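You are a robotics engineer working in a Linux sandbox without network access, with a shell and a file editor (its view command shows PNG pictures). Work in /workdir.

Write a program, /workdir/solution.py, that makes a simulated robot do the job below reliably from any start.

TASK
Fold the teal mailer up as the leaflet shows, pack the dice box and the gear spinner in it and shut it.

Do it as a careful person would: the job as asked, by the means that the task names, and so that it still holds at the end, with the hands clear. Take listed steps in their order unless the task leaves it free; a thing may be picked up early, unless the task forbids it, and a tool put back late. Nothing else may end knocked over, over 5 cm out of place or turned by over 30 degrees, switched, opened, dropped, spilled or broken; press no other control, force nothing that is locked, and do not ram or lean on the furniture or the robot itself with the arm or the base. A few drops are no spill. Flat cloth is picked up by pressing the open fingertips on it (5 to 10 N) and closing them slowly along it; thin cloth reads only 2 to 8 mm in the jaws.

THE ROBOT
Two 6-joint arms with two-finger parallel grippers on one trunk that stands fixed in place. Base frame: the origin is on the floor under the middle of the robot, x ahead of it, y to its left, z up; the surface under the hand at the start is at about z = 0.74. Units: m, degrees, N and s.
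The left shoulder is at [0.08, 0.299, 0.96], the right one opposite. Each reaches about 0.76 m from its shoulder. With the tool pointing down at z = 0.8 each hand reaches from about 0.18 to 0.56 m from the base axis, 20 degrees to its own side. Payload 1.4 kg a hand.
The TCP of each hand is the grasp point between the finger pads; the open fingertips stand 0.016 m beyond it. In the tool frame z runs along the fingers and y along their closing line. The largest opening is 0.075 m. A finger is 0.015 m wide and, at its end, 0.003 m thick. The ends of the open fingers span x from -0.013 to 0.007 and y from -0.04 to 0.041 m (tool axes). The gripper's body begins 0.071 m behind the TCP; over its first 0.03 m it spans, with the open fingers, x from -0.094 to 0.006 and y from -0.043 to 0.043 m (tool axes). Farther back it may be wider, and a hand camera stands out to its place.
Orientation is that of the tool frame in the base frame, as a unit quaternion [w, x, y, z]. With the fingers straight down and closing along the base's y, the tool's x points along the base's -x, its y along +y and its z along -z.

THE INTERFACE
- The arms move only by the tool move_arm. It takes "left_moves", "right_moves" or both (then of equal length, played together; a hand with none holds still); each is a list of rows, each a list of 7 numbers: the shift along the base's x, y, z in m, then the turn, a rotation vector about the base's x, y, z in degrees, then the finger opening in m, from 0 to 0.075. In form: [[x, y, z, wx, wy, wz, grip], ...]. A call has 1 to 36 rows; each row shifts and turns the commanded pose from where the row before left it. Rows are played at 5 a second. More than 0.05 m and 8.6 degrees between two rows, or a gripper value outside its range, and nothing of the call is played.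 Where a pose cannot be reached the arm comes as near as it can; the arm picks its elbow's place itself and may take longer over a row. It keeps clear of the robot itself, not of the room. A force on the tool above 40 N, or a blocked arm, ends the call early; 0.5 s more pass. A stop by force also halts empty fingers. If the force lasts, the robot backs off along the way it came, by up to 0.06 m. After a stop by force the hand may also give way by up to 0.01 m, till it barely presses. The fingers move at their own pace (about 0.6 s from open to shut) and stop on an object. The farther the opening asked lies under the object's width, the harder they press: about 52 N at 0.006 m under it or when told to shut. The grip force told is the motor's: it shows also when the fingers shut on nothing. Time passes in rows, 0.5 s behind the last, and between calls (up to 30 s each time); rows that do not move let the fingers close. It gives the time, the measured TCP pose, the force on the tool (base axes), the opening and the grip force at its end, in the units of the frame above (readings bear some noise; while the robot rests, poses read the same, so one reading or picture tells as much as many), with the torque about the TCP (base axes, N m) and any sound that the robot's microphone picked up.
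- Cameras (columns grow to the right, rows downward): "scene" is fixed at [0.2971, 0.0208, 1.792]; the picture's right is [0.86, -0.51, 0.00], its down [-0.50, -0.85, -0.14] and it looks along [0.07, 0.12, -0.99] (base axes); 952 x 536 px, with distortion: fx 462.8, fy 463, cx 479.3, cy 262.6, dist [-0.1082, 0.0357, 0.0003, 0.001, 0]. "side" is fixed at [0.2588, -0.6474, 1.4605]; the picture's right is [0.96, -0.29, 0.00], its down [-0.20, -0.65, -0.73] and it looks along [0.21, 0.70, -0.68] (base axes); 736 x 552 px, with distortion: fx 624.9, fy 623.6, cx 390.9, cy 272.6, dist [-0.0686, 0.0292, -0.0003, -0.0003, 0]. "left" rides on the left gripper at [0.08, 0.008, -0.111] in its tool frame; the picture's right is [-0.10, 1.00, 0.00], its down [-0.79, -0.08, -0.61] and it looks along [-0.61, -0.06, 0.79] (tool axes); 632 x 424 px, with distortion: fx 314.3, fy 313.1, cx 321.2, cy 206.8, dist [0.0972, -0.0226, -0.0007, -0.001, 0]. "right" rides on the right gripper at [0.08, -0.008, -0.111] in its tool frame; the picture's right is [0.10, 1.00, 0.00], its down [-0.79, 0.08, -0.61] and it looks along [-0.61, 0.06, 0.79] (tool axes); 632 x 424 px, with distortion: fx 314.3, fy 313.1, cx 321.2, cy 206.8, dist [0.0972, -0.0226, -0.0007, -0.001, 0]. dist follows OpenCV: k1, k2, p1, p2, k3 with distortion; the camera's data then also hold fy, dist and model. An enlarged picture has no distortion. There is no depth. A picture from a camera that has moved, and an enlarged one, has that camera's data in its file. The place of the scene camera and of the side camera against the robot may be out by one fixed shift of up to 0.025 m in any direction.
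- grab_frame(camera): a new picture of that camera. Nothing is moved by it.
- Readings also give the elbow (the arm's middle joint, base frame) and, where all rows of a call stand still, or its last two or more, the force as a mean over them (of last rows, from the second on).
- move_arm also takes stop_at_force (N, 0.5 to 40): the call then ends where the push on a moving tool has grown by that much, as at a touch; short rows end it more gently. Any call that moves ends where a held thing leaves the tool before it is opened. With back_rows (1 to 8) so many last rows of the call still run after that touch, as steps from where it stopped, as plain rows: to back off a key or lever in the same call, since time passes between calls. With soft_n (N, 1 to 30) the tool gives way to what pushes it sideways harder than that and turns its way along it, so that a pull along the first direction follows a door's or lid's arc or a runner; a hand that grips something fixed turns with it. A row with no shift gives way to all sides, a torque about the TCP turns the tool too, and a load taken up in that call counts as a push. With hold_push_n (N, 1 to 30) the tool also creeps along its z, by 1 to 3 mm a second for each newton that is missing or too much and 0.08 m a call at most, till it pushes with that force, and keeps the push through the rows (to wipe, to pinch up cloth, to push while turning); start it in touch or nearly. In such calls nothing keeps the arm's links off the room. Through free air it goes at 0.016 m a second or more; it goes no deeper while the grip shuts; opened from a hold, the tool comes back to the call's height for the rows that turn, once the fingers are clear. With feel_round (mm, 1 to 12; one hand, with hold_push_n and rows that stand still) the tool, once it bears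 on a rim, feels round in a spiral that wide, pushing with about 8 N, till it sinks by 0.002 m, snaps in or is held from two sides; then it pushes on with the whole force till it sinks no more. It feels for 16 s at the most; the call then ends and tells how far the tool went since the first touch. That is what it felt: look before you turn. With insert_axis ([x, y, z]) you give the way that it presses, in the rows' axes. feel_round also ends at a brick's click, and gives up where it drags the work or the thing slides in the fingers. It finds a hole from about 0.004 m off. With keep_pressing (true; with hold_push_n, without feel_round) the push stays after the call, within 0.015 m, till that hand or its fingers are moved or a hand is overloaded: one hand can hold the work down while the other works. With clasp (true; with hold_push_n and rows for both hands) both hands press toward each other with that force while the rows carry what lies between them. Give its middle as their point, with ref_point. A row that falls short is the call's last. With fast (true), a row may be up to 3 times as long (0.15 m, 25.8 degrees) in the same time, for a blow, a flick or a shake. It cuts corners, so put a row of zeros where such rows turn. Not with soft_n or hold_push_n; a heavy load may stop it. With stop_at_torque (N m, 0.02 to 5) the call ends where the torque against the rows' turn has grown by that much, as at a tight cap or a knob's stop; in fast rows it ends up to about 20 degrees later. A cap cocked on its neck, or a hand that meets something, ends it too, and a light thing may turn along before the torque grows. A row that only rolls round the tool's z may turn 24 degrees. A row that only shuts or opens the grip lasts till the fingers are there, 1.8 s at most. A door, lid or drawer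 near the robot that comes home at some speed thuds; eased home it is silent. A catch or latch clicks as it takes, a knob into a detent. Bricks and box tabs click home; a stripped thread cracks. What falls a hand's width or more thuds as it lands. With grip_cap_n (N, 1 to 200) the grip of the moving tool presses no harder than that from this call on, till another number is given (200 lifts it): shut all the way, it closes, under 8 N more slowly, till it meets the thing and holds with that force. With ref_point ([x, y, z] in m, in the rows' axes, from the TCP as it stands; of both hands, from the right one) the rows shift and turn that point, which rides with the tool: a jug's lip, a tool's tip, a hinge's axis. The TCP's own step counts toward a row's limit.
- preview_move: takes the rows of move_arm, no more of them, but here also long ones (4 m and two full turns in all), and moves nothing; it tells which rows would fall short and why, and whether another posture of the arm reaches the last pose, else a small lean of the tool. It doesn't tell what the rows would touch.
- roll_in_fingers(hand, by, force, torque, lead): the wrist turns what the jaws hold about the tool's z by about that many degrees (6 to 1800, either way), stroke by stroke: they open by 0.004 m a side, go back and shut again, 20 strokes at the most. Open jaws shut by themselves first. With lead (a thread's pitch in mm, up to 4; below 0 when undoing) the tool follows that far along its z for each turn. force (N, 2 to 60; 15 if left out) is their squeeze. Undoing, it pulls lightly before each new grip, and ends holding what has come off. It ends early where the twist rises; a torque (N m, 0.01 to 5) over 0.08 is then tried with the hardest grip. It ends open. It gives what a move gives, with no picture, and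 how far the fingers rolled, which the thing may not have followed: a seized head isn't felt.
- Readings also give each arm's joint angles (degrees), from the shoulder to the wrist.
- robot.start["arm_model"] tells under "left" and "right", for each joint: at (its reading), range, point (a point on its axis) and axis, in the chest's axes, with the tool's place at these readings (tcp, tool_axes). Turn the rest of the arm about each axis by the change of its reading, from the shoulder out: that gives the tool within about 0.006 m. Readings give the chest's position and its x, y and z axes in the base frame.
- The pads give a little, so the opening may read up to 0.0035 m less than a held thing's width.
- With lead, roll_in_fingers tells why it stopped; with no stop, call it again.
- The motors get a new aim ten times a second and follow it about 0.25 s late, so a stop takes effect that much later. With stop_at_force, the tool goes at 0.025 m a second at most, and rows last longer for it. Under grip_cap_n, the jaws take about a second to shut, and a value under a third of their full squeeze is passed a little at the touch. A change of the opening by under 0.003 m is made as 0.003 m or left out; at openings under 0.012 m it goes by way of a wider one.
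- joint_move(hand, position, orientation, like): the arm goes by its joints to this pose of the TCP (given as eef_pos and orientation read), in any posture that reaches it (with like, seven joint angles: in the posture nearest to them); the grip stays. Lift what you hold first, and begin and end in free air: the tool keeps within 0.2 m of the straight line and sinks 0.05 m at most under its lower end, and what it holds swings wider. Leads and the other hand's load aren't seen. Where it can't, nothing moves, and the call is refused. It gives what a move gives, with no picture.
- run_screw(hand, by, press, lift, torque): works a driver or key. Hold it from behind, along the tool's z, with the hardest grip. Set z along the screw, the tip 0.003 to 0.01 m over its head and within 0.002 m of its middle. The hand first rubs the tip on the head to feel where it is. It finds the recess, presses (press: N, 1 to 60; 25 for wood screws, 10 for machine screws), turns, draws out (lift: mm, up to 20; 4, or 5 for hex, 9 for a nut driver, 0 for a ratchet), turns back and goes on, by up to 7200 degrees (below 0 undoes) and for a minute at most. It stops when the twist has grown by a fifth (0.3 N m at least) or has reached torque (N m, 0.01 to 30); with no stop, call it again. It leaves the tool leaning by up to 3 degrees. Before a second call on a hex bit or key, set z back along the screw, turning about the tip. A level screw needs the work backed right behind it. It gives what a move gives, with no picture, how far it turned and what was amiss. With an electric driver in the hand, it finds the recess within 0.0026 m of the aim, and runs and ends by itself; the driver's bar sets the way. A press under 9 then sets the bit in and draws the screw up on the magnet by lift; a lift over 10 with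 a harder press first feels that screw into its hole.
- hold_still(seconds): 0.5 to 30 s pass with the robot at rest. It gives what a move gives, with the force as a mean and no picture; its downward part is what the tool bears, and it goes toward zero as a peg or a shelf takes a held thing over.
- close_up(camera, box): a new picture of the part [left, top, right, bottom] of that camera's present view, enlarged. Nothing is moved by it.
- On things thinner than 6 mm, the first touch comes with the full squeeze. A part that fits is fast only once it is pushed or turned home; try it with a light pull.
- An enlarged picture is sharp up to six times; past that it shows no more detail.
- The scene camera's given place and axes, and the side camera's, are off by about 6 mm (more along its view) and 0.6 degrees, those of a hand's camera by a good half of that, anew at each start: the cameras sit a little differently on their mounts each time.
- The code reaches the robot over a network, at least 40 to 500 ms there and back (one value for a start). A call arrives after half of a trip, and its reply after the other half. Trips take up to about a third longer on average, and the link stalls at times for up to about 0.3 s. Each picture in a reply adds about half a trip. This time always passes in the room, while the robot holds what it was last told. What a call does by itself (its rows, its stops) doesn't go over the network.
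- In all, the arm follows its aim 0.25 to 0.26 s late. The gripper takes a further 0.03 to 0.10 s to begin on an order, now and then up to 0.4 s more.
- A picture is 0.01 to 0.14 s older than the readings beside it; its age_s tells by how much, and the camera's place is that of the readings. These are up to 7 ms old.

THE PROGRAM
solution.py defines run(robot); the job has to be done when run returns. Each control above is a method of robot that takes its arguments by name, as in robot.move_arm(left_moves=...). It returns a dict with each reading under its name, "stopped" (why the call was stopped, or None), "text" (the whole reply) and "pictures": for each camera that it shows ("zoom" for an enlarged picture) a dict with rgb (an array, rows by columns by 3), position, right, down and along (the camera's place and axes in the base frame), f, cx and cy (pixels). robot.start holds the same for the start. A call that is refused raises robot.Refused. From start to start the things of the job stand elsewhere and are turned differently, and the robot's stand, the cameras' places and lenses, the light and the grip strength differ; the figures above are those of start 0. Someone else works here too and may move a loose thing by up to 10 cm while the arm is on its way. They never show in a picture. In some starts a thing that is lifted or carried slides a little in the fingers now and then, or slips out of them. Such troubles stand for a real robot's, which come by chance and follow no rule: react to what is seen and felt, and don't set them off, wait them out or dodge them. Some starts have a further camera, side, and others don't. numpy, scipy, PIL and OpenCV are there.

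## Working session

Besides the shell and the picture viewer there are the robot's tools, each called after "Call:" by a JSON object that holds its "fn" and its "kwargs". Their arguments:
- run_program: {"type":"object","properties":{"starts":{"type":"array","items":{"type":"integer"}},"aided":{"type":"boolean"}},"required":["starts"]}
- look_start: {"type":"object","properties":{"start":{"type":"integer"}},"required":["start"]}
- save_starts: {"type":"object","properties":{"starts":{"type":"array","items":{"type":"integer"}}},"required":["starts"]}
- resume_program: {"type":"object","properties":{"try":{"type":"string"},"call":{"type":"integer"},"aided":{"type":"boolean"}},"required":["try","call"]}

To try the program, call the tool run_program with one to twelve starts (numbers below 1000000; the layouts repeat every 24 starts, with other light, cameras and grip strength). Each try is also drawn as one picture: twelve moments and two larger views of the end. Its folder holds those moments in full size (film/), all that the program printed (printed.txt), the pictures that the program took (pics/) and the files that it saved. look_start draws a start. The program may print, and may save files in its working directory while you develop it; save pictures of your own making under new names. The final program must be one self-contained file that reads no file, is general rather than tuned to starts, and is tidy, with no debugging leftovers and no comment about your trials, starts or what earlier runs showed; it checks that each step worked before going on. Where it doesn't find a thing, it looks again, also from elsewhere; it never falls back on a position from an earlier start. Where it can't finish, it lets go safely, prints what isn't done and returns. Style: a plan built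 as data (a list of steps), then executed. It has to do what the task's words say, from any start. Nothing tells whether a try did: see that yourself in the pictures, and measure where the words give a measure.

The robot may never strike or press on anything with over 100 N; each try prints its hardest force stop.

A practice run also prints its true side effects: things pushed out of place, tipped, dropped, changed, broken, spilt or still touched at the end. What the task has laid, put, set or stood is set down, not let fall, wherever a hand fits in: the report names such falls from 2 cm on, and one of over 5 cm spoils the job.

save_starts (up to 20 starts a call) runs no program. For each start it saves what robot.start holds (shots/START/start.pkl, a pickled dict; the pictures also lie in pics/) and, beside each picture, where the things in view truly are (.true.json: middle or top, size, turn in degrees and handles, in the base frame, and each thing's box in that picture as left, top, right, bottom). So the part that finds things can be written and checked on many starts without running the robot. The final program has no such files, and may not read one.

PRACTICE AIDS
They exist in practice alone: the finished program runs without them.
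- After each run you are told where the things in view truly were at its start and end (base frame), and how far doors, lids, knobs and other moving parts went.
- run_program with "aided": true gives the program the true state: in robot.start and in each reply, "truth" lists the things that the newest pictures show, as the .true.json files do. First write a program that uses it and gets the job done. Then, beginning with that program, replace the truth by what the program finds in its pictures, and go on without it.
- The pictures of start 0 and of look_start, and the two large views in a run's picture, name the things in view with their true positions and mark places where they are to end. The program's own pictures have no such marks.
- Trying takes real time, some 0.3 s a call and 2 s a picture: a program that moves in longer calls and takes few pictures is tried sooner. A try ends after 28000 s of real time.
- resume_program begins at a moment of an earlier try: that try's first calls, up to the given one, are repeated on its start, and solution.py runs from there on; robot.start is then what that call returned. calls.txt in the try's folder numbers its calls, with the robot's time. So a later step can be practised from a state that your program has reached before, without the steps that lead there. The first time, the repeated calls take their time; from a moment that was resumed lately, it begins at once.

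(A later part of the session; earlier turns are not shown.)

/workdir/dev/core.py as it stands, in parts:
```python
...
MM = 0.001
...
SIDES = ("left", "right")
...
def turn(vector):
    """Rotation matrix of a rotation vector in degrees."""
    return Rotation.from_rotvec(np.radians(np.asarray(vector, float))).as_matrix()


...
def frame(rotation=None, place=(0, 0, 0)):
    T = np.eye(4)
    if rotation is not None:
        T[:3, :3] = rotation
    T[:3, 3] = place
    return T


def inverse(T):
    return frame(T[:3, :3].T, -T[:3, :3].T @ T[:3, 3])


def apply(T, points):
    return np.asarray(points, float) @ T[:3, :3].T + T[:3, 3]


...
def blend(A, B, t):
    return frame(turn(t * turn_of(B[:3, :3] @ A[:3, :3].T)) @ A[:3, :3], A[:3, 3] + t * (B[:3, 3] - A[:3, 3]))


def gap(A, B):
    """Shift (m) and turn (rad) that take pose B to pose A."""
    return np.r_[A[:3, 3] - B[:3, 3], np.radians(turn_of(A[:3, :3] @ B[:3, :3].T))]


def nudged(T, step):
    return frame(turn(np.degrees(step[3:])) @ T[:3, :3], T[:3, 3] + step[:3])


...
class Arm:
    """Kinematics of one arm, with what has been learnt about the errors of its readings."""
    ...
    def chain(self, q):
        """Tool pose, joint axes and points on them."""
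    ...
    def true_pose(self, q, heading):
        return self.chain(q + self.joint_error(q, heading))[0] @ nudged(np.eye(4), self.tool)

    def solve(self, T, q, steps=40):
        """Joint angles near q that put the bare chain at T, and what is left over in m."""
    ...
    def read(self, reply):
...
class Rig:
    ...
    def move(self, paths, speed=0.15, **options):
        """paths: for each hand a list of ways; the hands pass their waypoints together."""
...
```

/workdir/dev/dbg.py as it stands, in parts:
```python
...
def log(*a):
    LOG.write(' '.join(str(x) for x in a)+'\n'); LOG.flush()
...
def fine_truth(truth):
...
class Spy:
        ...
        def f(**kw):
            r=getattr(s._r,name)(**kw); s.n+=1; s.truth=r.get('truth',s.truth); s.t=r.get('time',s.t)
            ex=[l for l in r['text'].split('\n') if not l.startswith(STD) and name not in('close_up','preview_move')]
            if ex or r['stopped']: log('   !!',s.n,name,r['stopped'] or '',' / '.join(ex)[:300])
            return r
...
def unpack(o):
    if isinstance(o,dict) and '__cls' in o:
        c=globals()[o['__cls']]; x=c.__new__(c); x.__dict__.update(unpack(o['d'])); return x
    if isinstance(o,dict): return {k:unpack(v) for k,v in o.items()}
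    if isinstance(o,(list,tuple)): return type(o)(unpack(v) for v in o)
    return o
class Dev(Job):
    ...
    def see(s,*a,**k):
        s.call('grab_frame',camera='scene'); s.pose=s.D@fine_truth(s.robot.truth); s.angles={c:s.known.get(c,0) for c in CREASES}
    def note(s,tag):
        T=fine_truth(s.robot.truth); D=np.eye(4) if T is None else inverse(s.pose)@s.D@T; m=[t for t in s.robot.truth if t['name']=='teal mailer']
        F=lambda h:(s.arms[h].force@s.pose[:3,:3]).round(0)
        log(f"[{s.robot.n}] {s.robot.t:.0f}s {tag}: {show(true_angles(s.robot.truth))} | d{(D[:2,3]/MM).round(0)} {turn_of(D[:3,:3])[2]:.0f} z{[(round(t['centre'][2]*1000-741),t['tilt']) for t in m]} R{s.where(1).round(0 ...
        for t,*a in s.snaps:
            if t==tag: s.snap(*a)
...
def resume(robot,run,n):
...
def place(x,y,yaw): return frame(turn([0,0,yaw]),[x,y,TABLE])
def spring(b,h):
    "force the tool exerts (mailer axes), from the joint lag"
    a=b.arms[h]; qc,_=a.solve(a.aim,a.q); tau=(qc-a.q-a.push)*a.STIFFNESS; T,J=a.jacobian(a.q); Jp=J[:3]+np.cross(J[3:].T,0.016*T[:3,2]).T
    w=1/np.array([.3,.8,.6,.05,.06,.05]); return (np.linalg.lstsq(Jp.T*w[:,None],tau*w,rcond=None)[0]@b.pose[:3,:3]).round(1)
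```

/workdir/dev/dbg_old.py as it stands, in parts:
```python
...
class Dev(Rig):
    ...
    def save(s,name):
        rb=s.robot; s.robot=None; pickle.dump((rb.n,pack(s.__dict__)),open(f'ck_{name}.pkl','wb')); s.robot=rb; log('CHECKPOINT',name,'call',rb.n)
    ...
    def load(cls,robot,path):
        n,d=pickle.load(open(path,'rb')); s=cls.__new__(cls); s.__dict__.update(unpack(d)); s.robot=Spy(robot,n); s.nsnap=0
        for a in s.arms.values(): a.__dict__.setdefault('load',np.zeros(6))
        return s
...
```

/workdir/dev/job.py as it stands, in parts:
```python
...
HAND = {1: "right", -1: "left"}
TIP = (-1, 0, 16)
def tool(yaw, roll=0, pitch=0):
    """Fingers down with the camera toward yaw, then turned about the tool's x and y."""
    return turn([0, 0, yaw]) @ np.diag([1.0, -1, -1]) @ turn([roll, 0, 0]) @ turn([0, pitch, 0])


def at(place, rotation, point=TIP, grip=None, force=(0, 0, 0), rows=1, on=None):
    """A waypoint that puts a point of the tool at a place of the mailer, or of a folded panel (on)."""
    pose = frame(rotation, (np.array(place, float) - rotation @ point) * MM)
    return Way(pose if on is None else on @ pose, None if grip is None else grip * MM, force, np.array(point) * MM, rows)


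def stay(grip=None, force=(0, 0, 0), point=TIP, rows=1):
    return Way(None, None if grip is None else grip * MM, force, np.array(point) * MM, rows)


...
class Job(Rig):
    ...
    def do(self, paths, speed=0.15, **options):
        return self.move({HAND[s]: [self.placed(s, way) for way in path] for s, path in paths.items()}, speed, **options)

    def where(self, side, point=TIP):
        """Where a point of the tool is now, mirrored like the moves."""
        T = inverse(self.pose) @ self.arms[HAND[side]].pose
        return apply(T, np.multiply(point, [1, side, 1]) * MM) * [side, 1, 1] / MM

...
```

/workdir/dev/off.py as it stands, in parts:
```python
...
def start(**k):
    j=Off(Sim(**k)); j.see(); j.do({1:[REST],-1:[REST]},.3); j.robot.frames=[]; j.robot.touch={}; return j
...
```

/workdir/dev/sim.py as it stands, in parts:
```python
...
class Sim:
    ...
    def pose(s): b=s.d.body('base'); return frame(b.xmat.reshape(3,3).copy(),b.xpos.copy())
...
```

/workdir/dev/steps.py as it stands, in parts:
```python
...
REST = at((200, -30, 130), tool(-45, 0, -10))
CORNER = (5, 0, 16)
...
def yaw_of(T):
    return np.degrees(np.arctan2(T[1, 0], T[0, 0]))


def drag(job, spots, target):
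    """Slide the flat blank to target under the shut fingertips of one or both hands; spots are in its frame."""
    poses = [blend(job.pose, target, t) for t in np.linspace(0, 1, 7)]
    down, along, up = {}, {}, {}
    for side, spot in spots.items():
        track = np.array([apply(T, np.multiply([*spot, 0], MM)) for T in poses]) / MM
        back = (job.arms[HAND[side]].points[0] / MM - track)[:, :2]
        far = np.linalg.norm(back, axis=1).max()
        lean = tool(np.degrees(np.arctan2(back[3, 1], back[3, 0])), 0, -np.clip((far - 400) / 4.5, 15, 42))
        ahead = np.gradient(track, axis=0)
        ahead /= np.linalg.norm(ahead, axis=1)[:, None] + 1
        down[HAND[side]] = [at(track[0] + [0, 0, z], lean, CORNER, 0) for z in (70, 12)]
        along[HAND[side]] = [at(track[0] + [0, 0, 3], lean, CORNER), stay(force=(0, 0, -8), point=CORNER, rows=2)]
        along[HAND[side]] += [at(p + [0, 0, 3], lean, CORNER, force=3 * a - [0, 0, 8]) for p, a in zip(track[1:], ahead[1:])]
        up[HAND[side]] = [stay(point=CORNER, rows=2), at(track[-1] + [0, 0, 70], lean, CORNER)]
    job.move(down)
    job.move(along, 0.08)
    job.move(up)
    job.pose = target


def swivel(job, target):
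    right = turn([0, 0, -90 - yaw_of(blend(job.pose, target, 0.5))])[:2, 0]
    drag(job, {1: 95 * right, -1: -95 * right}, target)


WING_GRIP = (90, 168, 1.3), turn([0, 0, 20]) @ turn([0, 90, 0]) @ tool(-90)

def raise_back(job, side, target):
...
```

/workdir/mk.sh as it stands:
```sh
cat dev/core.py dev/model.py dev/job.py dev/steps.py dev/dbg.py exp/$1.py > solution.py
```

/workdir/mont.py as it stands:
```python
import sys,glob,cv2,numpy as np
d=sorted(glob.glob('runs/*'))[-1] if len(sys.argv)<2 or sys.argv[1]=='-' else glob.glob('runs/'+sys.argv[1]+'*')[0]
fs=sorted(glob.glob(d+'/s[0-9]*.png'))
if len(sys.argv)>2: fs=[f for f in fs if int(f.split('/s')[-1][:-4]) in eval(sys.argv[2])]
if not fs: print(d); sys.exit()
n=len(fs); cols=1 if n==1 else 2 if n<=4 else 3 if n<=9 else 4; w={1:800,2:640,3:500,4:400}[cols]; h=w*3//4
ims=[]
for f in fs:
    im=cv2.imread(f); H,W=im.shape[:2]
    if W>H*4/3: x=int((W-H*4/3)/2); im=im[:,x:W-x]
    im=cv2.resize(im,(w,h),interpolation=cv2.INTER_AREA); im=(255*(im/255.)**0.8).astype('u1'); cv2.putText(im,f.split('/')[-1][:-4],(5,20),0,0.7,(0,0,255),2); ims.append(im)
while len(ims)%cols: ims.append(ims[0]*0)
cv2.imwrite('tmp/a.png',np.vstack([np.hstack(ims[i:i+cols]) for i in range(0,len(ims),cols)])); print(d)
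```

```bash
cd /workdir && cat tmp/rd.py; cat > tmp/rd2.py <<'E'
import sys,pickle,glob
__name__='offline'
for f in('core','model','job','steps','dbg'): exec(open(f'/workdir/dev/{f}.py').read())
d=glob.glob(f'/workdir/runs/{sys.argv[1]}*')[0]
for n in eval(sys.argv[2]):
    _,truth,st=pickle.load(open(f'{d}/ck/{n}.pkl','rb')); s=Dev.__new__(Dev); s.__dict__.update(unpack(st))
    T=fine_truth(truth); s.pose=s.D@T if T is not None else s.pose
    pt=eval(sys.argv[3]) if len(sys.argv)>3 else TIP
    def goal(side):
        a=s.arms[HAND[side]]; return apply(inverse(s.pose)@a.true_pose(a.goal,a.heading),np.multiply(pt,[1,side,1])*MM)*[side,1,1]/MM
    print(n,(s.pose[:2,3]/MM).round(0),round(yaw_of(s.pose),1),*[f'{HAND[k][0]} {s.where(k,pt).round(1)} goal {goal(k).round(1)} F {spring(s,HAND[k])}' for k in(1,-1)])
E
python3 tmp/rd2.py 026 'range(41,46)' CORNER
```

```text
import sys
__name__='offline'
for f in('core','model','job','steps','dbg'): exec(open(f'/workdir/dev/{f}.py').read())
d=glob.glob('/workdir/runs/'+sys.argv[1]+'*')[0]
for n in eval(sys.argv[2]):
    _,truth,st=pickle.load(open(f'{d}/ck/{n}.pkl','rb')); j=Dev.__new__(Dev); j.__dict__.update(unpack(st)); s=int(sys.argv[3]); a=j.arms[HAND[s]]; w=a.width/MM/2
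    print(n,j.where(s,(-1,w,16)).round(1),j.where(s,(-1,-w,16)).round(1),'F',(a.force@j.pose[:3,:3]).round(0),'lag',np.degrees(a.goal-a.q).round(1),[(t['centre'],t['yaw']) for t in truth if t['name']=='teal mailer'],show(true_angles(truth)))
41 [378.  43.] -83.5 r [204.9 -37.8 125.5] goal [204.2 -34.1 129. ] F [ 0.2 -0.3  3.3] l [206.1 -34.  127.6] goal [204.2 -34.2 129. ] F [ 0.2 -0.   0.5]
42 [378.  43.] -83.4 r [92.9 12.3 14.2] goal [94.2 12.9 12.1] F [ 0.1  0.1 -0.5] l [ 92.6 -12.5  12.1] goal [ 94.1 -12.7  12. ] F [-0.3 -0.1  0.3]
43 [372.  30.] -93.6 r [105.8 -28.2  -0. ] goal [104.2 -29.3   3. ] F [ 0.9 -3.1 -5.7] l [ 92.4 -11.8   0.9] goal [82.5  5.9  3. ] F [  3.1   3.8 -10.3]
44 [372.  30.] -93.7 r [104.7 -27.3  71.2] goal [104.1 -29.2  70. ] F [-0.  -0.4  0.2] l [83.   3.3 67.3] goal [82.7  5.7 70. ] F [-0.1 -0.1  1.3]
45 [372.  30.] -93.7 r [ 191.9 -105.   130.4] goal [ 193.8 -108.3  129. ] F [-0.1 -0.3 -1.6] l [196.6  17.5 128.6] goal [193.9  19.9 129. ] F [0.3 0.2 0.3]
```

```bash
cd /workdir && cat > exp/f2.py <<'E'
def run(robot):
    j=resume(robot,'010',39); j.see(); j.do({1:[REST],-1:[REST]},.2); k=1
    for side,pitch,w,N in[(1,0,0,10),(1,-15,0,10),(1,-35,0,10),(1,15,0,10),(1,0,30,10),(1,-15,0,20),(-1,-15,0,10),(-1,0,0,10)]:
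        k=-k; j.see(); R=tool(-45,0,pitch); pt=CORNER if pitch<0 else TIP if pitch==0 else (-6.5,0,16); h=HAND[side]
        j.do({side:[at((0,0,60),R,pt,w),at((0,0,10),R,pt)]},.2); j.do({side:[at((0,0,3),R,pt),stay(force=(0,0,-N),point=pt,rows=2)]},.05)
        P0=j.pose; s=f'{h} pitch{pitch} w{w} N{N}: z{j.where(side,pt).round(1)} F{spring(j,h)}'
        for d in(25,50):
            j.pose=P0; j.do({side:[at((0,k*d,3),R,pt,force=(0,k*.3*N,-N))]},.06); j.see()
            s+=f' | card {(inverse(P0)@j.pose)[:2,3].round(3)*1000} on{j.where(side,pt).round(1)} F{spring(j,h)}'
        log(s); j.do({side:[stay(point=pt,rows=2),at((0,0,60),R,pt),REST]},.2)
E
sh mk.sh f2
```

```text
(no output)
```

Call:
{"fn": "resume_program", "kwargs": {"try": "010_start22", "call": 39, "aided": true}}

```text
start 22: the program crashed; ended at 85 s after 27 calls; force stops 0; side effects: none; picture: runs/027_start22/film.png
truly, at the start (base frame, m): teal mailer middle [0.38, 0.037, 0.741], turned -85.0 degrees; dice box middle [0.351, -0.26, 0.749], turned 95.0 degrees; teal mailer inside top [0.384, 0.037, 0.743], turned -85.0 degrees; gear spinner middle [0.537, 0.261, 0.748], turned 26.0 degrees; teal mailer right inner wall middle [0.397, -0.143, 0.741], turned to -0.0 degrees (shut 90.0, open 0.0); teal mailer right wall top middle [0.394, -0.11, 0.741], turned to -0.0 degrees (shut 90.0, open 0.0); teal mailer right outer wall middle [0.391, -0.076, 0.741], turned to -0.0 degrees (shut 90.0, open 0.0); teal mailer right front ear middle [0.309, -0.072, 0.741], turned to -0.0 degrees (shut 90.0, open 0.0); teal mailer right back ear middle [0.47, -0.058, 0.741], turned to 0.0 degrees (shut 90.0, open 0.0); teal mailer front wall middle [0.299, 0.03, 0.741],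 turned to 0.0 degrees (shut 90.0, open 0.0); teal mailer right lid wing middle [0.551, -0.042, 0.741], turned to 0.0 degrees (shut 90.0, open 0.0); teal mailer back wall middle [0.462, 0.045, 0.741], turned to -0.0 degrees (shut 90.0, open 0.0); teal mailer lid middle [0.542, 0.052, 0.741], turned to -0.0 degrees (shut 90.0, open 0.0); teal mailer left inner wall middle [0.364, 0.217, 0.741], turned to -0.0 degrees (shut 90.0, open 0.0); teal mailer left front ear middle [0.291, 0.132, 0.741], turned to -0.0 degrees (shut 90.0, open 0.0); teal mailer left outer wall middle [0.37, 0.151, 0.741], turned to -0.0 degrees (shut 90.0, open 0.0)
truly, at the end (base frame, m): teal mailer middle [0.348, 0.034, 0.742], turned -86.0 degrees; dice box middle [0.351, -0.26, 0.749], turned 95.0 degrees; teal mailer inside top [0.352, 0.034, 0.743], turned -86.0 degrees; gear spinner middle [0.537, 0.261, 0.748], turned 26.0 degrees; teal mailer left inner wall middle [0.334, 0.214, 0.742], turned to -0.0 degrees (shut 90.0, open 0.0); teal mailer right inner wall middle [0.362, -0.147, 0.742], turned to -0.0 degrees (shut 90.0, open 0.0); teal mailer left wall top middle [0.336, 0.181, 0.742], turned to 0.0 degrees (shut 90.0, open 0.0); teal mailer right wall top middle [0.359, -0.114, 0.742], turned to -0.0 degrees (shut 90.0, open 0.0); teal mailer left outer wall middle [0.339, 0.147, 0.742], turned to 0.0 degrees (shut 90.0, open 0.0); teal mailer right outer wall middle [0.357, -0.08, 0.742], turned to 0.0 degrees (shut 90.0, open 0.0); teal mailer right front ear middle [0.275, -0.075, 0.742], turned to 0.0 degrees (shut 90.0, open 0.0); teal mailer left front ear middle [0.259, 0.13, 0.742], turned to 0.0 degrees (shut 90.0, open 0.0); teal mailer left back ear middle [0.42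, 0.142, 0.742], turned to 0.0 degrees (shut 90.0, open 0.0); teal mailer right back ear middle [0.436, -0.062, 0.742], turned to 0.0 degrees (shut 90.0, open 0.0); teal mailer left lid wing middle [0.502, 0.14, 0.742], turned to 0.0 degrees (shut 90.0, open 0.0); teal mailer front wall middle [0.266, 0.027, 0.742], turned to 0.0 degrees (shut 90.0, open 0.0)
truly, parts that move: teal mailer right inner wall turns from 90 (shut) to 0 (open) degrees: -0 at the start, -0 to -0 on the way, -0 at the end; teal mailer right wall top turns from 90 (shut) to 0 (open) degrees: -0 at the start, -0 to -0 on the way, -0 at the end; teal mailer right outer wall turns from 90 (shut) to 0 (open) degrees: -0 at the start, -0 to -0 on the way, 0 at the end; teal mailer right front ear turns from 90 (shut) to 0 (open) degrees: -0 at the start, -0 to -0 on the way, 0 at the end; teal mailer right back ear turns from 90 (shut) to 0 (open) degrees: 0 at the start, 0 to 0 on the way, 0 at the end; teal mailer front wall turns from 90 (shut) to 0 (open) degrees: 0 at the start, 0 to 0 on the way, 0 at the end; teal mailer right lid wing turns from 90 (shut) to 0 (open) degrees: 0 at the start, 0 to 0 on the way, 0 at the end; teal mailer back wall turns from 90 (shut) to 0 (open) degrees: -0 at the start, -0 to 0.1 on the way, 0 at the end
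Traceback (most recent call last):
  File "solution.py", line 757, in run
    j.do({side:[at((0,0,60),R,pt,w),at((0,0,10),R,pt)]},.2); j.do({side:[at((0,0,3),R,pt),stay(force=(0,0,-N),point=pt,rows=2)]},.05)
    ~~~~^^^^^^^^^^^^^^^^^^^^^^^^^^^^^^^^^^^^^^^^^^^^^^^^^^^
  File "solution.py", line 560, in do
    return self.move({HAND[s]: [self.placed(s, way) for way in path] for s, path in paths.items()}, speed, **options)
           ~~~~~~~~~^^^^^^^^^^^^^^^^^^^^^^^^^^^^^^^^^^^^^^^^^^^^^^^^^^^^^^^^^^^^^^^^^^^^^^^^^^^^^^^^^^^^^^^^^^^^^^^^^
  File "solution.py", line 439, in move
    return self.play({s: self.rows(arms[s], poses[s], grips[s], loads[s]) for s in paths}, **options)
                         ~~~~~~~~~^^^^^^^^^^^^^^^^^^^^^^^^^^^^^^^^^^^^^^^
  File "solution.py", line 392, in rows
    raise OutOfReach(f"the {arm.side} hand cannot reach {T[:3, 3].round(3)}")
<run_path>.OutOfReach: the right hand cannot reach [0.344 0.038 0.817]
```

```bash
cd /workdir && d=$(python3 mont.py) && cut -c1-250 $d/log.txt
```

```text
right pitch0 w0 N10: z[ 0.6 -0.5 -0. ] F[ 0.1 -0.2 -8.5] | card [ -0. -11.] on[ 0.4 -6.9 -0.1] F[-0.1 -3.9 -8.8] | card [ -1. -29.] on[ -0.4 -11.    0.6] F[-0.1 -4.  -9.4]
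right pitch-15 w0 N10: z[ 1.8 -3.1  1.2] F[-0.3  0.3 -9.8] | card [0. 8.] on[2.8 2.1 0.9] F[ 0.   4.4 -9.9] | card [-1. 26.] on[3.6 6.5 0.1] F[  0.1   4.7 -10.1]
right pitch-35 w0 N10: z[ 3.8 -4.2  1.3] F[ -0.8   0.8 -11. ] | card [  1. -14.] on[  4.1 -10.7   0.3] F[-0.4 -3.5 -9.3] | card [  1. -32.] on[  4.3 -16.    0.9] F[-0.4 -3.9 -9.1]
```

```bash
cd /workdir && python3 - <<'E'
s=open('dev/steps.py').read()
s=s.replace("force=3 * a - [0, 0, 8])","force=4 * a - [0, 0, 9])").replace("stay(force=(0, 0, -8), point=CORNER, rows=2)]\n        along","stay(force=(0, 0, -9), point=CORNER, rows=2)]\n        along")
a=s.index('def swivel('); b=s.index('WING_GRIP =')
s=s[:a]+'''def arrange(job, target):
    """Shift and swivel the flat blank until it lies at target. The fingertips slip a little, so they go a little farther."""
    for _ in range(14):
        miss = gap(target, job.pose)
        shift, angle = np.linalg.norm(miss[:2]), np.degrees(miss[5])
        if shift > (0.03 if abs(angle) > 20 else 0.012):
            side = 1 if job.pose[1, 3] + target[1, 3] < 0 else -1
            drag(job, {side: (0, 0)}, nudged(job.pose, miss * [1, 1, 0, 0, 0, 0] * min(1.25, 0.12 / shift)))
        elif abs(angle) > 4:
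            angle = np.clip(1.3 * angle, -70, 70)
            right = 95 * turn([0, 0, -90 - yaw_of(job.pose) - angle / 2])[:2, 0]
            drag(job, {1: right, -1: -right}, job.pose @ frame(turn([0, 0, angle])))
        else:
            return
        job.move({HAND[side]: [PARK[side]] for side in HAND}, 0.25)
        job.see()
        job.note(f"arranged {job.pose[:2, 3].round(3)} {yaw_of(job.pose):.0f}")


PARK = {side: at((270, -330 * side, 900), tool(180)) for side in HAND}
'''+s[b:]
open('dev/steps.py','w').write(s)
E
cat > exp/f1.py <<'E'
def run(robot):
    j=resume(robot,'010',39); j.see()
    arrange(j,place(.36,.02,-112)); j.do({1:[REST],-1:[REST]},.2); j.see(); j.note('seen')
    j.snaps=[('pinched','right'),('under','right'),('shut','right'),('117','side'),('over','side'),('done','side')]
    raise_back(j,1,place(.43,0,-90)); j.see(); j.note('end')
E
python3 - <<'E'
s=open('/workdir/dev/dbg.py').read()
if 'traceback' not in s:
    s+='''
def guard(f):
    def g(robot):
        import traceback
        try: f(robot)
        except Exception as e: log('CRASH',repr(e),[(x.name,x.lineno) for x in traceback.extract_tb(e.__traceback__)][1:])
    return g
'''
    open('/workdir/dev/dbg.py','w').write(s)
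E
echo 'cat dev/core.py dev/model.py dev/job.py dev/steps.py dev/dbg.py exp/$1.py > solution.py; echo "run=guard(run)" >> solution.py' > mk.sh; sh mk.sh f1
```

```text
(no output)
```

Call:
{"fn": "resume_program", "kwargs": {"try": "010_start22", "call": 39, "aided": true}}

```text
start 22: the program ran to its end; ended at 183 s after 67 calls; force stops 0; side effects: order box front is still touched; picture: runs/028_start22/film.png
truly, at the start (base frame, m): teal mailer middle [0.38, 0.037, 0.741], turned -85.0 degrees; dice box middle [0.351, -0.26, 0.749], turned 95.0 degrees; teal mailer inside top [0.384, 0.037, 0.743], turned -85.0 degrees; gear spinner middle [0.537, 0.261, 0.748], turned 26.0 degrees; teal mailer right inner wall middle [0.397, -0.143, 0.741], turned to -0.0 degrees (shut 90.0, open 0.0); teal mailer right wall top middle [0.394, -0.11, 0.741], turned to -0.0 degrees (shut 90.0, open 0.0); teal mailer right outer wall middle [0.391, -0.076, 0.741], turned to -0.0 degrees (shut 90.0, open 0.0); teal mailer right front ear middle [0.309, -0.072, 0.741], turned to -0.0 degrees (shut 90.0, open 0.0); teal mailer right back ear middle [0.47, -0.058, 0.741], turned to 0.0 degrees (shut 90.0, open 0.0); teal mailer front wall middle [0.299, 0.03, 0.741], turned to 0.0 degrees (shut 90.0, open 0.0); teal mailer right lid wing middle [0.551, -0.042, 0.741], turned to 0.0 degrees (shut 90.0, open 0.0); teal mailer back wall middle [0.462, 0.045, 0.741], turned to -0.0 degrees (shut 90.0, open 0.0); teal mailer lid middle [0.542, 0.052, 0.741], turned to -0.0 degrees (shut 90.0, open 0.0); teal mailer left inner wall middle [0.364, 0.217, 0.741], turned to -0.0 degrees (shut 90.0, open 0.0); teal mailer left front ear middle [0.291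, 0.132, 0.741], turned to -0.0 degrees (shut 90.0, open 0.0); teal mailer left outer wall middle [0.37, 0.151, 0.741], turned to -0.0 degrees (shut 90.0, open 0.0)
truly, at the end (base frame, m): teal mailer middle [0.399, 0.027, 0.741], turned -93.0 degrees; dice box middle [0.351, -0.26, 0.749], turned 95.0 degrees; teal mailer inside top [0.403, 0.027, 0.743], turned -93.0 degrees; gear spinner middle [0.537, 0.261, 0.748], turned 26.0 degrees; teal mailer front wall middle [0.317, 0.03, 0.741], turned to -0.0 degrees (shut 90.0, open 0.0); teal mailer left front ear middle [0.323, 0.133, 0.742], turned to 0.7 degrees (shut 90.0, open 0.0); teal mailer right front ear middle [0.314, -0.072, 0.742], turned to 0.9 degrees (shut 90.0, open 0.0); teal mailer left outer wall middle [0.404, 0.141, 0.742], turned to 0.3 degrees (shut 90.0, open 0.0); teal mailer back wall middle [0.468, 0.024, 0.767], turned to 55.2 degrees (shut 90.0, open 0.0); teal mailer right outer wall middle [0.394, -0.087, 0.742], turned to 0.3 degrees (shut 90.0, open 0.0); teal mailer left wall top middle [0.405, 0.175, 0.742], turned to 0.1 degrees (shut 90.0, open 0.0); teal mailer right inner wall middle [0.391, -0.154, 0.742], turned to 0.0 degrees (shut 90.0, open 0.0); teal mailer left back ear middle [0.471, 0.126, 0.765], turned to 0.0 degrees (shut 90.0, open 0.0); teal mailer right wall top middle [0.392, -0.121, 0.742], turned to 0.1 degrees (shut 90.0, open 0.0); teal mailer left inner wall middle [0.407, 0.207, 0.742], turned to -0.0 degrees (shut 90.0, open 0.0); teal mailer right lid wing middle [0.506, -0.072, 0.835], turned to 8.0 degrees (shut 90.0, open 0.0)
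truly, parts that move: teal mailer right inner wall turns from 90 (shut) to 0 (open) degrees: -0 at the start, -0 to -0 on the way, 0 at the end; teal mailer right wall top turns from 90 (shut) to 0 (open) degrees: -0 at the start, -0 to 0.1 on the way, 0.1 at the end; teal mailer right outer wall turns from 90 (shut) to 0 (open) degrees: -0 at the start, -0 to 1 on the way, 0.3 at the end; teal mailer right front ear turns from 90 (shut) to 0 (open) degrees: -0 at the start, -0 to 0.9 on the way, 0.9 at the end; teal mailer right back ear turns from 90 (shut) to 0 (open) degrees: 0 at the start, 0 to 0.1 on the way, 0.1 at the end; teal mailer front wall turns from 90 (shut) to 0 (open) degrees: 0 at the start, 0 to 4 on the way, -0 at the end; teal mailer right lid wing turns from 90 (shut) to 0 (open) degrees: 0 at the start, -1.5 to 21.5 on the way, 8 at the end; teal mailer back wall turns from 90 (shut) to 0 (open) degrees: -0 at the start, -0 to 112.3 on the way, 55.2 at the end
```

```bash
cd /workdir && d=$(python3 mont.py) && cut -c1-250 $d/log.txt
```

```text
[45] 66s arranged [0.379 0.04 ] -102:  | d[0. 0.] -0 z[(1, 0)] R[385. -29. 161.] [-0.  2. -1.] w0 L[ 261. -168.  159.] [-0.  3.  0.] w0
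[50] 76s arranged [0.366 0.026] -102:  | d[0. 0.] 0 z[(1, 0)] R[367. -19. 163.] [ 0. -0. -1.] w0 L[ 278. -155.  161.] [ 1.  0. -2.] w0
[55] 85s arranged [0.364 0.026] -107:  | d[0. 0.] -0 z[(1, 0)] R[369.  15. 160.] [ 0. -1. -2.] w0 L[ 262. -180.  161.] [-0.  1. -1.] w0
[60] 95s arranged [0.364 0.027] -108:  | d[0. 0.] 0 z[(1, 0)] R[367.  23. 161.] [-0. -1. -1.] w0 L[ 260. -184.  160.] [ 0. -1. -0.] w0
[65] 104s arranged [0.364 0.026] -108:  | d[0. 0.] -0 z[(1, 0)] R[369.  20. 160.] [-1. -1. -0.] w0 L[ 260. -185.  163.] [ 0. -0. -1.] w0
[70] 114s arranged [0.364 0.027] -108:  | d[0. 0.] 0 z[(1, 0)] R[367.  23. 161.] [-0.  0. -1.] w0 L[ 258. -186.  159.] [-0.  0. -1.] w0
[75] 124s arranged [0.364 0.027] -108:  | d[0. 0.] 0 z[(1, 0)] R[371.  21. 161.] [-1. -1. -2.] w0 L[ 259. -186.  160.] [ 0.  0. -0.] w0
[80] 133s arranged [0.364 0.027] -108:  | d[0. 0.] -0 z[(1, 0)] R[368.  23. 161.] [-0. -0. -2.] w0 L[ 257. -186.  159.] [ 0.  0. -1.] w0
[82] 136s seen:  | d[0. 0.] -0 z[(1, 0)] R[201. -31. 128.] [ 2.  0. -0.] w0 L[202. -28. 131.] [-0. -3. -2.] w0
[87] 150s pinched: rw=4 | d[2. 0.] -0 z[(1, 0)] R[ 88. 172.  47.] [-4.  4. -0.] w75 L[201. -27. 132.] [ 0. -2.  0.] w0
     snap 1 right rw=4
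   !! 90 move_arm  left hand out of reach, approached as far as the arm can: row 2 (row 2: the arm would meet the robot's body; short by 0.007 m and 1.0 degrees)
[92] 159s under: rw=5 | d[-4. -2.] 8 z[(0, 0)] R[ 86. 167.  12.] [ 1.  5. -2.] w30 L[  1. -27.   9.] [1. 1. 3.] w75
     snap 2 right rw=5
[94] 161s shut: rw=22 lid=2 | d[-5. -2.] 8 z[(0, 0)] R[ 87. 167.  16.] [ 0. -2.  0.] w2 L[  1. -28.   9.] [0. 0. 4.] w75
     snap 3 right rw=22 lid=2
[96] 166s 117: rw=16 back=112 lid=-7 | d[-10.  -3.] 10 z[(0, 0)] R[103.  17.  94.] [8. 2. 9.] w2 L[  5. -29.   9.] [-1. -1.  7.] w75
     snap 4 side rw=16 back=112 lid=-7
   !! 98 move_arm  left hand out of reach, approached as far as the arm can: row 3 (row 3: the arm would meet the robot's body; short by 0.028 m and 1.0 degrees)
[98] 167s free: rw=15 back=112 lid=-6 | d[-13.  -9.] 10 z[(0, 0)] R[101.  14.  95.] [5. 2. 7.] w2 L[  7. -33.   9.] [1. 1. 2.] w75
[100] 174s over: rw=20 back=105 lid=8 | d[-15.  -8.] 9 z[(0, 0)] R[99.  9. 90.] [ 4.  2. 10.] w2 L[  7. -34.   9.] [1. 0. 1.] w75
     snap 5 side rw=20 back=105 lid=8
[102] 177s back: rw=10 back=77 | d[-15.  -7.] 8 z[(3, 2)] R[ 94.  73. 106.] [-1. -2. -1.] w2 L[  7. -33.  11.] [-0.  0.  4.] w75
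[103] 178s carried: front=4 lid=9 back=59 | d[-33. -32.] -1 z[(8, 6)] R[ 87.  56. 109.] [-2. -6.  0.] w2 L[ 43. -94.  11.] [1. 1. 1.] w75
[104] 183s done: back=55 rw=8 | d[-34. -33.] -1 z[(0, 0)] R[200. -28. 129.] [-0. -2. -1.] w40 L[ 45. -96.   9.] [0. 0. 3.] w75
     snap 6 side back=55 rw=8
[106] 183s end: back=55 rw=8 | d[0. 0.] -0 z[(0, 0)] R[233.  10. 129.] [-0. -2. -1.] w40 L[ 10. -64.   9.] [0. 1. 3.] w75
```

View /workdir/tmp/a.png

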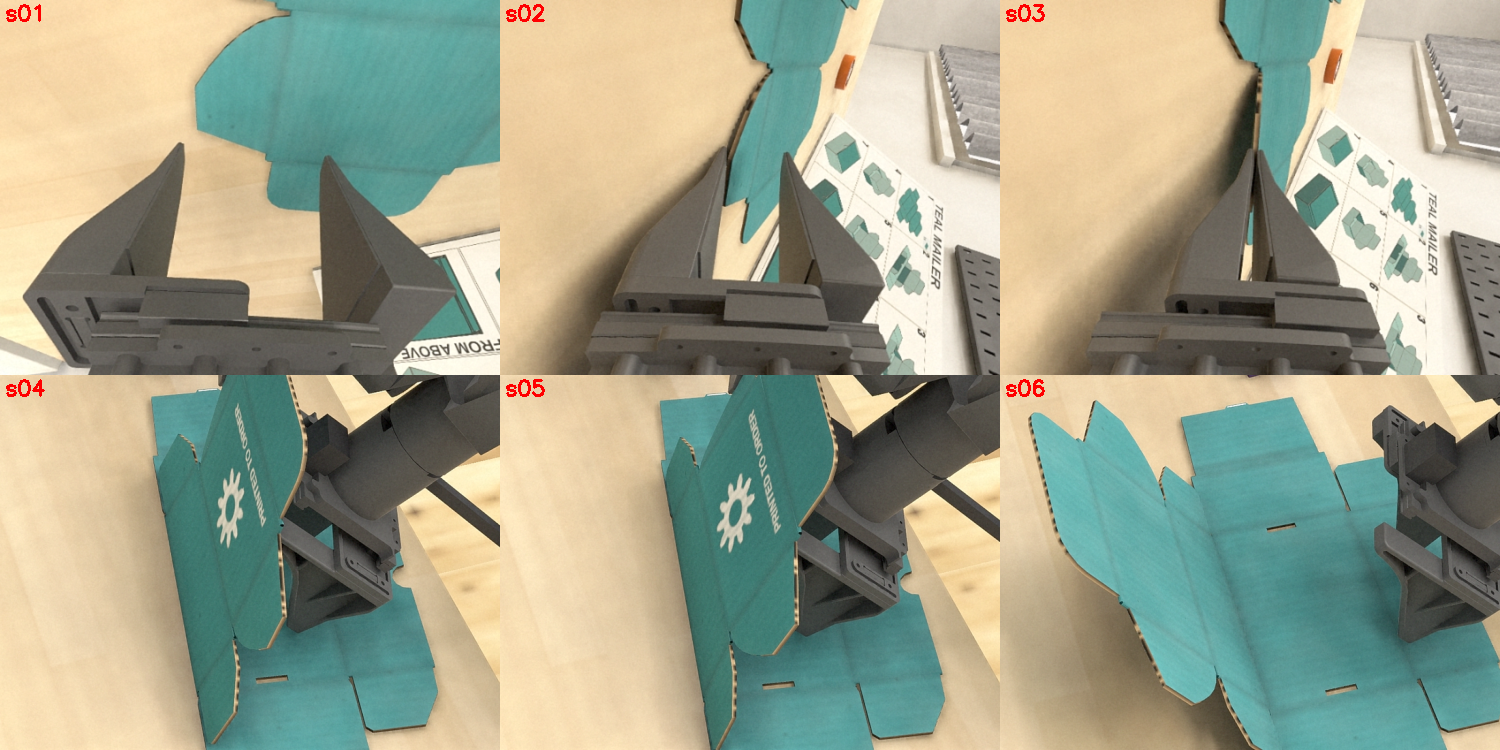

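```bash
cd /workdir && cat > exp/f3.py <<'E'
def run(robot):
    j=resume(robot,'010',39); rng=np.random.default_rng(0); out=[]
    def ok(h,T):
        a=j.arms[h]; q=a.q
        for t in np.linspace(0,1,6)[1:]: q,e=a.solve(blend(a.aim,T,t),q)
        return e<1e-4 and np.degrees(np.minimum(q-a.limits[:,0],a.limits[:,1]-q)).min()>5
    def rnd(s,p):
        R=tool(-s*rng.uniform(20,200),rng.uniform(-1,1)*rng.choice([30,80]),rng.uniform(-50,30)); return frame(R,p)
    def rows(h,T,d,n,g):
        a=j.arms[h]; s=gap(T,a.aim); return [[*map(float,s[:3]),*map(float,np.degrees(s[3:])),g]]+[[*map(float,d),0,0,0,g]]*n
    while len(out)<130:
        T=rnd(-1,[.45,rng.uniform(-.1,.3),rng.uniform(.76,.9)])
        if not ok('left',T) or T[0,2]<-.2: continue
        r=j.robot.preview_move(left_moves=rows('left',T,[-.01,0,0],32,.05)); out.append(('body',T,r['text']))
    while len(out)<400:
        A=rnd(-1,[rng.uniform(.38,.48),0,rng.uniform(.76,.86)]); B=rnd(1,[A[0,3]+rng.uniform(-.1,.1),-.25,rng.uniform(.76,.86)])
        if not ok('left',A) or not ok('right',B) or not ok('right',nudged(B,np.array([0,.22,0,0,0,0]))) or A[1,2]>.3 or B[1,2]<-.3: continue
        g=rng.choice([0.,.075],2).tolist()
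        r=j.robot.preview_move(left_moves=rows('left',A,[0,0,0],34,g[0]),right_moves=rows('right',B,[0,.008,0],34,g[1])); out.append(('arms',A,B,g,r['text']))
    pickle.dump((out,{h:j.arms[h].q for h in SIDES},{h:j.arms[h].aim for h in SIDES}),open('prev.pkl','wb'))
    for i in(0,1,130,131): log(out[i][-1][:700]); log('--')
E
sh mk.sh f3
```

```text
(no output)
```

Call:
{"fn": "resume_program", "kwargs": {"try": "010_start22", "call": 39, "aided": false}}

```text
start 22: the program ran to its end; ended at 117 s after 400 calls; force stops 0; side effects: none; picture: runs/029_start22/film.png
truly, at the start (base frame, m): teal mailer middle [0.38, 0.037, 0.741], turned -85.0 degrees; dice box middle [0.351, -0.26, 0.749], turned 95.0 degrees; teal mailer inside top [0.384, 0.037, 0.743], turned -85.0 degrees; gear spinner middle [0.537, 0.261, 0.748], turned 26.0 degrees; teal mailer right inner wall middle [0.397, -0.143, 0.741], turned to -0.0 degrees (shut 90.0, open 0.0); teal mailer right wall top middle [0.394, -0.11, 0.741], turned to -0.0 degrees (shut 90.0, open 0.0); teal mailer right outer wall middle [0.391, -0.076, 0.741], turned to -0.0 degrees (shut 90.0, open 0.0); teal mailer right front ear middle [0.309, -0.072, 0.741], turned to -0.0 degrees (shut 90.0, open 0.0); teal mailer right back ear middle [0.47, -0.058, 0.741], turned to 0.0 degrees (shut 90.0, open 0.0); teal mailer front wall middle [0.299, 0.03, 0.741], turned to 0.0 degrees (shut 90.0, open 0.0); teal mailer right lid wing middle [0.551, -0.042, 0.741], turned to 0.0 degrees (shut 90.0, open 0.0); teal mailer back wall middle [0.462, 0.045, 0.741], turned to -0.0 degrees (shut 90.0, open 0.0); teal mailer lid middle [0.542, 0.052, 0.741], turned to -0.0 degrees (shut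 90.0, open 0.0); teal mailer left inner wall middle [0.364, 0.217, 0.741], turned to -0.0 degrees (shut 90.0, open 0.0); teal mailer left front ear middle [0.291, 0.132, 0.741], turned to -0.0 degrees (shut 90.0, open 0.0); teal mailer left outer wall middle [0.37, 0.151, 0.741], turned to -0.0 degrees (shut 90.0, open 0.0)
truly, at the end (base frame, m): teal mailer middle [0.38, 0.037, 0.741], turned -85.0 degrees; dice box middle [0.351, -0.26, 0.749], turned 95.0 degrees; teal mailer inside top [0.384, 0.037, 0.743], turned -85.0 degrees; gear spinner middle [0.537, 0.261, 0.748], turned 26.0 degrees; teal mailer left inner wall middle [0.364, 0.217, 0.741], turned to -0.0 degrees (shut 90.0, open 0.0); teal mailer left wall top middle [0.367, 0.184, 0.741], turned to -0.0 degrees (shut 90.0, open 0.0); teal mailer left front ear middle [0.291, 0.132, 0.741], turned to -0.0 degrees (shut 90.0, open 0.0); teal mailer left outer wall middle [0.37, 0.151, 0.741], turned to -0.0 degrees (shut 90.0, open 0.0); teal mailer right inner wall middle [0.397, -0.143, 0.741], turned to -0.0 degrees (shut 90.0, open 0.0); teal mailer left back ear middle [0.451, 0.146, 0.741], turned to 0.0 degrees (shut 90.0, open 0.0); teal mailer right wall top middle [0.394, -0.11, 0.741], turned to -0.0 degrees (shut 90.0, open 0.0); teal mailer right front ear middle [0.309, -0.072, 0.741], turned to -0.0 degrees (shut 90.0, open 0.0); teal mailer right outer wall middle [0.391, -0.076, 0.741], turned to -0.0 degrees (shut 90.0, open 0.0); teal mailer left lid wing middle [0.533, 0.146, 0.741], turned to 0.0 degrees (shut 90.0, open 0.0); teal mailer front wall middle [0.299, 0.03, 0.741], turned to 0.0 degrees (shut 90.0, open 0.0)
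truly, parts that move: teal mailer right inner wall turns from 90 (shut) to 0 (open) degrees: -0 at the start, -0 to -0 on the way, -0 at the end; teal mailer right wall top turns from 90 (shut) to 0 (open) degrees: -0 at the start, -0 to -0 on the way, -0 at the end; teal mailer right outer wall turns from 90 (shut) to 0 (open) degrees: -0 at the start, -0 to -0 on the way, -0 at the end; teal mailer right front ear turns from 90 (shut) to 0 (open) degrees: -0 at the start, -0 to -0 on the way, -0 at the end; teal mailer right back ear turns from 90 (shut) to 0 (open) degrees: 0 at the start, 0 to 0 on the way, 0 at the end; teal mailer front wall turns from 90 (shut) to 0 (open) degrees: 0 at the start, 0 to 0 on the way, 0 at the end; teal mailer right lid wing turns from 90 (shut) to 0 (open) degrees: 0 at the start, 0 to 0 on the way, 0 at the end; teal mailer back wall turns from 90 (shut) to 0 (open) degrees: -0 at the start, -0 to -0 on the way, -0 at the end
```

```bash
cd /workdir && d=$(python3 mont.py) && cut -c1-400 $d/log.txt
```

```text
left hand would fall short: row 20, 21, 22, 23, 24, 25, 26, 27, 28, 29, 30, 31, 32, 33 (row 20: the arm would meet the robot's body; short by 0.004 m and 0.0 degrees; no clear posture reaches the last pose from here)
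--
left hand would fall short: row 23, 24, 25, 26, 27, 28, 29, 30, 31, 32, 33 (row 23: the arm would meet the robot's body; short by 0.005 m and 0.0 degrees; no clear posture reaches the last pose from here)
--
right hand would fall short: row 15, 16, 17, 18, 19, 20, 21, 22, 23, 24, 25, 26, 27, 28, 29, 30, 31, 32, 33, 34, 35 (row 15: the arm would meet the other arm; short by 0.01 m and 0.0 degrees; another posture of the arm reaches the last pose)
--
right hand would fall short: row 34, 35 (row 34: the arm would meet the other arm; short by 0.007 m and 0.0 degrees; another posture of the arm reaches the last pose)
--
```

```bash
cd /workdir && cat > tmp/fitc.py <<'E'
import pickle,re
__name__='offline'
for f in('core','model','job'): exec(open(f'/workdir/dev/{f}.py').read())
np.set_printoptions(precision=3,suppress=True,linewidth=200)
out,Q,AIM=pickle.load(open('runs/029_start22/prev.pkl','rb')); st=pickle.load(open('shots/22/start.pkl','rb')); arms={h:Arm(st,h) for h in SIDES}
def ik(h,T):
    q=Q[h]
    for t in np.linspace(0,1,8)[1:]: q,e=arms[h].solve(blend(AIM[h],T,t),q)
    return q,e
B=[];P=[]
for o in out:
    m=re.search(r'\(row (\d+): ([^;]*); short by ([\d.]+) m',o[-1])
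    if not m: continue
    n,why,sh=int(m[1]),m[2],float(m[3])
    if n<2: continue
    if o[0]=='body' and 'body' in why:
        T=nudged(o[1],np.array([-.01*(n-1)+min(sh,.01)/2+.002,0,0,0,0,0])); q,e=ik('left',T)
        if e<1e-3: B.append((T,arms['left'].chain(q)[2]))
    if o[0]=='arms' and 'other arm' in why and 'left hand' not in o[-1]:
        T=nudged(o[2],np.array([0,.008*(n-1)-.004,0,0,0,0])); qa,e1=ik('left',o[1]); qb,e2=ik('right',T)
        if e1+e2<1e-3: P.append((o[1],arms['left'].chain(qa)[2],T,arms['right'].chain(qb)[2],o[3]))
print(len(B),len(P)); pickle.dump((B,P),open('tmp/coll.pkl','wb'))
for T,p in B[:22]: print(T[:3,3],'j4',p[3],'j5',p[4],'cam',apply(T,[.08,0,-.111]),'lump',apply(T,[-.09,0,-.09]))
E
python3 tmp/fitc.py
```

```text
120 206
[0.264 0.117 0.802] j4 [0.144 0.219 0.989] j5 [0.202 0.163 0.968] cam [0.234 0.247 0.831] lump [0.205 0.099 0.914]
[0.235 0.174 0.851] j4 [0.124 0.212 1.06 ] j5 [0.168 0.151 1.023] cam [0.121 0.243 0.885] lump [0.222 0.135 0.972]
[0.254 0.189 0.834] j4 [0.233 0.069 1.038] j5 [0.245 0.053 0.956] cam [0.255 0.215 0.968] lump [0.223 0.073 0.878]
[0.305 0.215 0.794] j4 [0.27  0.145 1.019] j5 [0.309 0.117 0.95 ] cam [0.187 0.188 0.857] lump [0.35  0.16  0.899]
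[ 0.237 -0.02   0.892] j4 [ 0.114 -0.157  1.016] j5 [ 0.114 -0.153  0.932] cam [0.12  0.016 0.952] lump [ 0.188 -0.136  0.912]
[0.294 0.146 0.764] j4 [0.267 0.065 0.988] j5 [0.293 0.036 0.914] cam [0.187 0.154 0.849] lump [0.333 0.065 0.854]
[0.315 0.272 0.769] j4 [0.291 0.097 0.897] j5 [0.295 0.094 0.813] cam [0.189 0.222 0.795] lump [0.346 0.156 0.811]
[ 0.245 -0.01   0.777] j4 [ 0.251 -0.04   1.021] j5 [ 0.27  -0.075  0.947] cam [0.281 0.074 0.88 ] lump [ 0.228 -0.089  0.875]
[0.226 0.224 0.838] j4 [0.193 0.19  1.078] j5 [0.228 0.161 1.007] cam [0.241 0.303 0.949] lump [0.19  0.141 0.928]
[0.185 0.01  0.858] j4 [ 0.113 -0.091  1.063] j5 [ 0.114 -0.097  0.979] cam [ 0.053 -0.022  0.878] lump [ 0.193 -0.038  0.976]
[0.294 0.024 0.798] j4 [0.249 0.118 1.018] j5 [0.301 0.068 0.976] cam [0.18  0.061 0.864] lump [0.346 0.065 0.906]
[0.176 0.167 0.894] j4 [0.071 0.294 1.071] j5 [0.141 0.254 1.051] cam [0.048 0.188 0.937] lump [0.199 0.249 0.989]
[0.245 0.264 0.839] j4 [0.139 0.19  1.023] j5 [0.171 0.144 0.96 ] cam [0.13  0.301 0.903] lump [0.224 0.158 0.905]
[0.215 0.099 0.783] j4 [ 0.227 -0.024  0.992] j5 [ 0.233 -0.035  0.909] cam [0.127 0.095 0.888] lump [0.269 0.006 0.852]
[0.225 0.084 0.831] j4 [0.147 0.044 1.053] j5 [0.162 0.001 0.982] cam [0.096 0.105 0.874] lump [0.231 0.028 0.945]
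[0.326 0.045 0.818] j4 [0.14  0.137 0.912] j5 [0.177 0.062 0.921] cam [0.255 0.162 0.823] lump [0.222 0.003 0.878]
[0.137 0.198 0.879] j4 [0.102 0.09  1.094] j5 [0.105 0.077 1.011] cam [0.189 0.212 1.005] lump [0.068 0.11  0.94 ]
[0.217 0.018 0.867] j4 [0.108 0.102 1.06 ] j5 [0.126 0.026 1.03 ] cam [0.135 0.126 0.889] lump [ 0.173 -0.012  0.983]
[0.225 0.09  0.82 ] j4 [0.203 0.187 1.04 ] j5 [0.258 0.144 0.993] cam [0.213 0.223 0.853] lump [0.237 0.081 0.946]
[0.316 0.274 0.856] j4 [0.233 0.407 0.991] j5 [0.285 0.44  0.934] cam [0.186 0.317 0.864] lump [0.335 0.386 0.913]
[0.307 0.135 0.778] j4 [0.193 0.108 0.977] j5 [0.231 0.053 0.926] cam [0.182 0.176 0.815] lump [0.291 0.061 0.88 ]
[0.277 0.031 0.785] j4 [0.227 0.05  1.022] j5 [ 0.262 -0.002  0.967] cam [0.179 0.097 0.854] lump [ 0.303 -0.011  0.902]
```

```bash
cd /workdir && cat > tmp/fitc2.py <<'E'
import pickle
from scipy.optimize import least_squares
__name__='offline'
for f in('core',): exec(open(f'/workdir/dev/{f}.py').read())
np.set_printoptions(precision=3,suppress=True,linewidth=200)
B,P=pickle.load(open('tmp/coll.pkl','rb'))
S0=np.array([[.085,0,-.118,.04],[0,0,.0,.015],[-.015,0,-.04,.035],[-.01,0,-.08,.045],[-.075,0,-.08,.045],[-.043,0,-.13,.04],[-.043,0,-.18,.04],[.03,0,-.125,.015]])
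def sph(x,T,p):
    S=x[:32].reshape(8,4); c=np.einsum('nij,kj->nki',T[:,:3,:3],S[:,:3]*[1,0,1])+T[:,None,:3,3]
    L=[p[:,4],p[:,3],(p[:,3]+p[:,4])/2]+[p[:,3]+t*(p[:,2]-p[:,3]) for t in(.2,.4,.6,.8,1)]
    return np.concatenate([c,np.stack(L,1)],1),np.r_[S[:,3],x[32],x[33],x[34],[x[35]]*5]
TB=np.array([b[0] for b in B]); pB=np.array([b[1] for b in B]); A=[np.array([p[i] for p in P]) for i in range(4)]
def box(c,hi,lo=-np.inf):
    d=np.maximum(c-hi,lo-c); return np.linalg.norm(np.maximum(d,0),axis=-1)+np.minimum(d.max(-1),0)
def body(x,c,r):
    c=c[:,:12]; r=r[:12]; b=x[36:]; c=np.abs(c*[0,1,0])+c*[1,0,1]
    d=[box(c,np.array([b[0],.3+b[1],b[2]]),np.array([-1,.3-b[1],0])),box(c,np.array([b[3],.5,b[4]]),np.array([-1,-1,0])),box(c,np.array([b[5],b[6],b[7]]),np.array([-1,-1,0]))]
    return np.min(d,0)-r
def res(x):
    c,r=sph(x,TB,pB); e1=body(x,c,r).min(1)
    a,_=sph(x,A[0],A[1]); b,_=sph(x,A[2],A[3]); e2=(np.linalg.norm(a[:,:,None]-b[:,None],axis=-1)-r[:,None]-r).min((1,2))
    return np.r_[e1,e2,(x-x0)*.05]
best=None; rng=np.random.default_rng(0)
for k in range(12):
    x0=np.r_[S0.ravel(),.04,.04,.04,.035,.14,.06,.92,.06,.92,.07,.08,1.1]; s=least_squares(res,x0+(k>0)*rng.normal(0,.012,len(x0)),loss='soft_l1',f_scale=.003,max_nfev=60)
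    if best is None or s.cost<best.cost: best=s
x=best.x; e=res(x); print(x[:32].reshape(8,4),x[32:36],x[36:]); print(np.percentile(e[:len(B)],[2,10,50,90,98]),np.percentile(e[len(B):len(B)+len(P)],[2,10,50,90,98])); np.save('tmp/coll.npy',x)
E
python3 tmp/fitc2.py
```

```text
[[ 0.077  0.    -0.093  0.   ]
 [-0.069  0.     0.016  0.002]
 [-0.001  0.    -0.053  0.01 ]
 [-0.026  0.     0.006  0.016]
 [-0.077 -0.    -0.068  0.019]
 [-0.005 -0.    -0.119  0.025]
 [-0.039 -0.    -0.157  0.026]
 [ 0.027  0.    -0.112 -0.002]] [0.047 0.06  0.05  0.035] [ 0.196  0.246  0.864  0.067  0.926  0.283 -0.043  1.047]
[-0.021 -0.012 -0.     0.013  0.022] [-0.019 -0.01  -0.     0.017  0.048]
```

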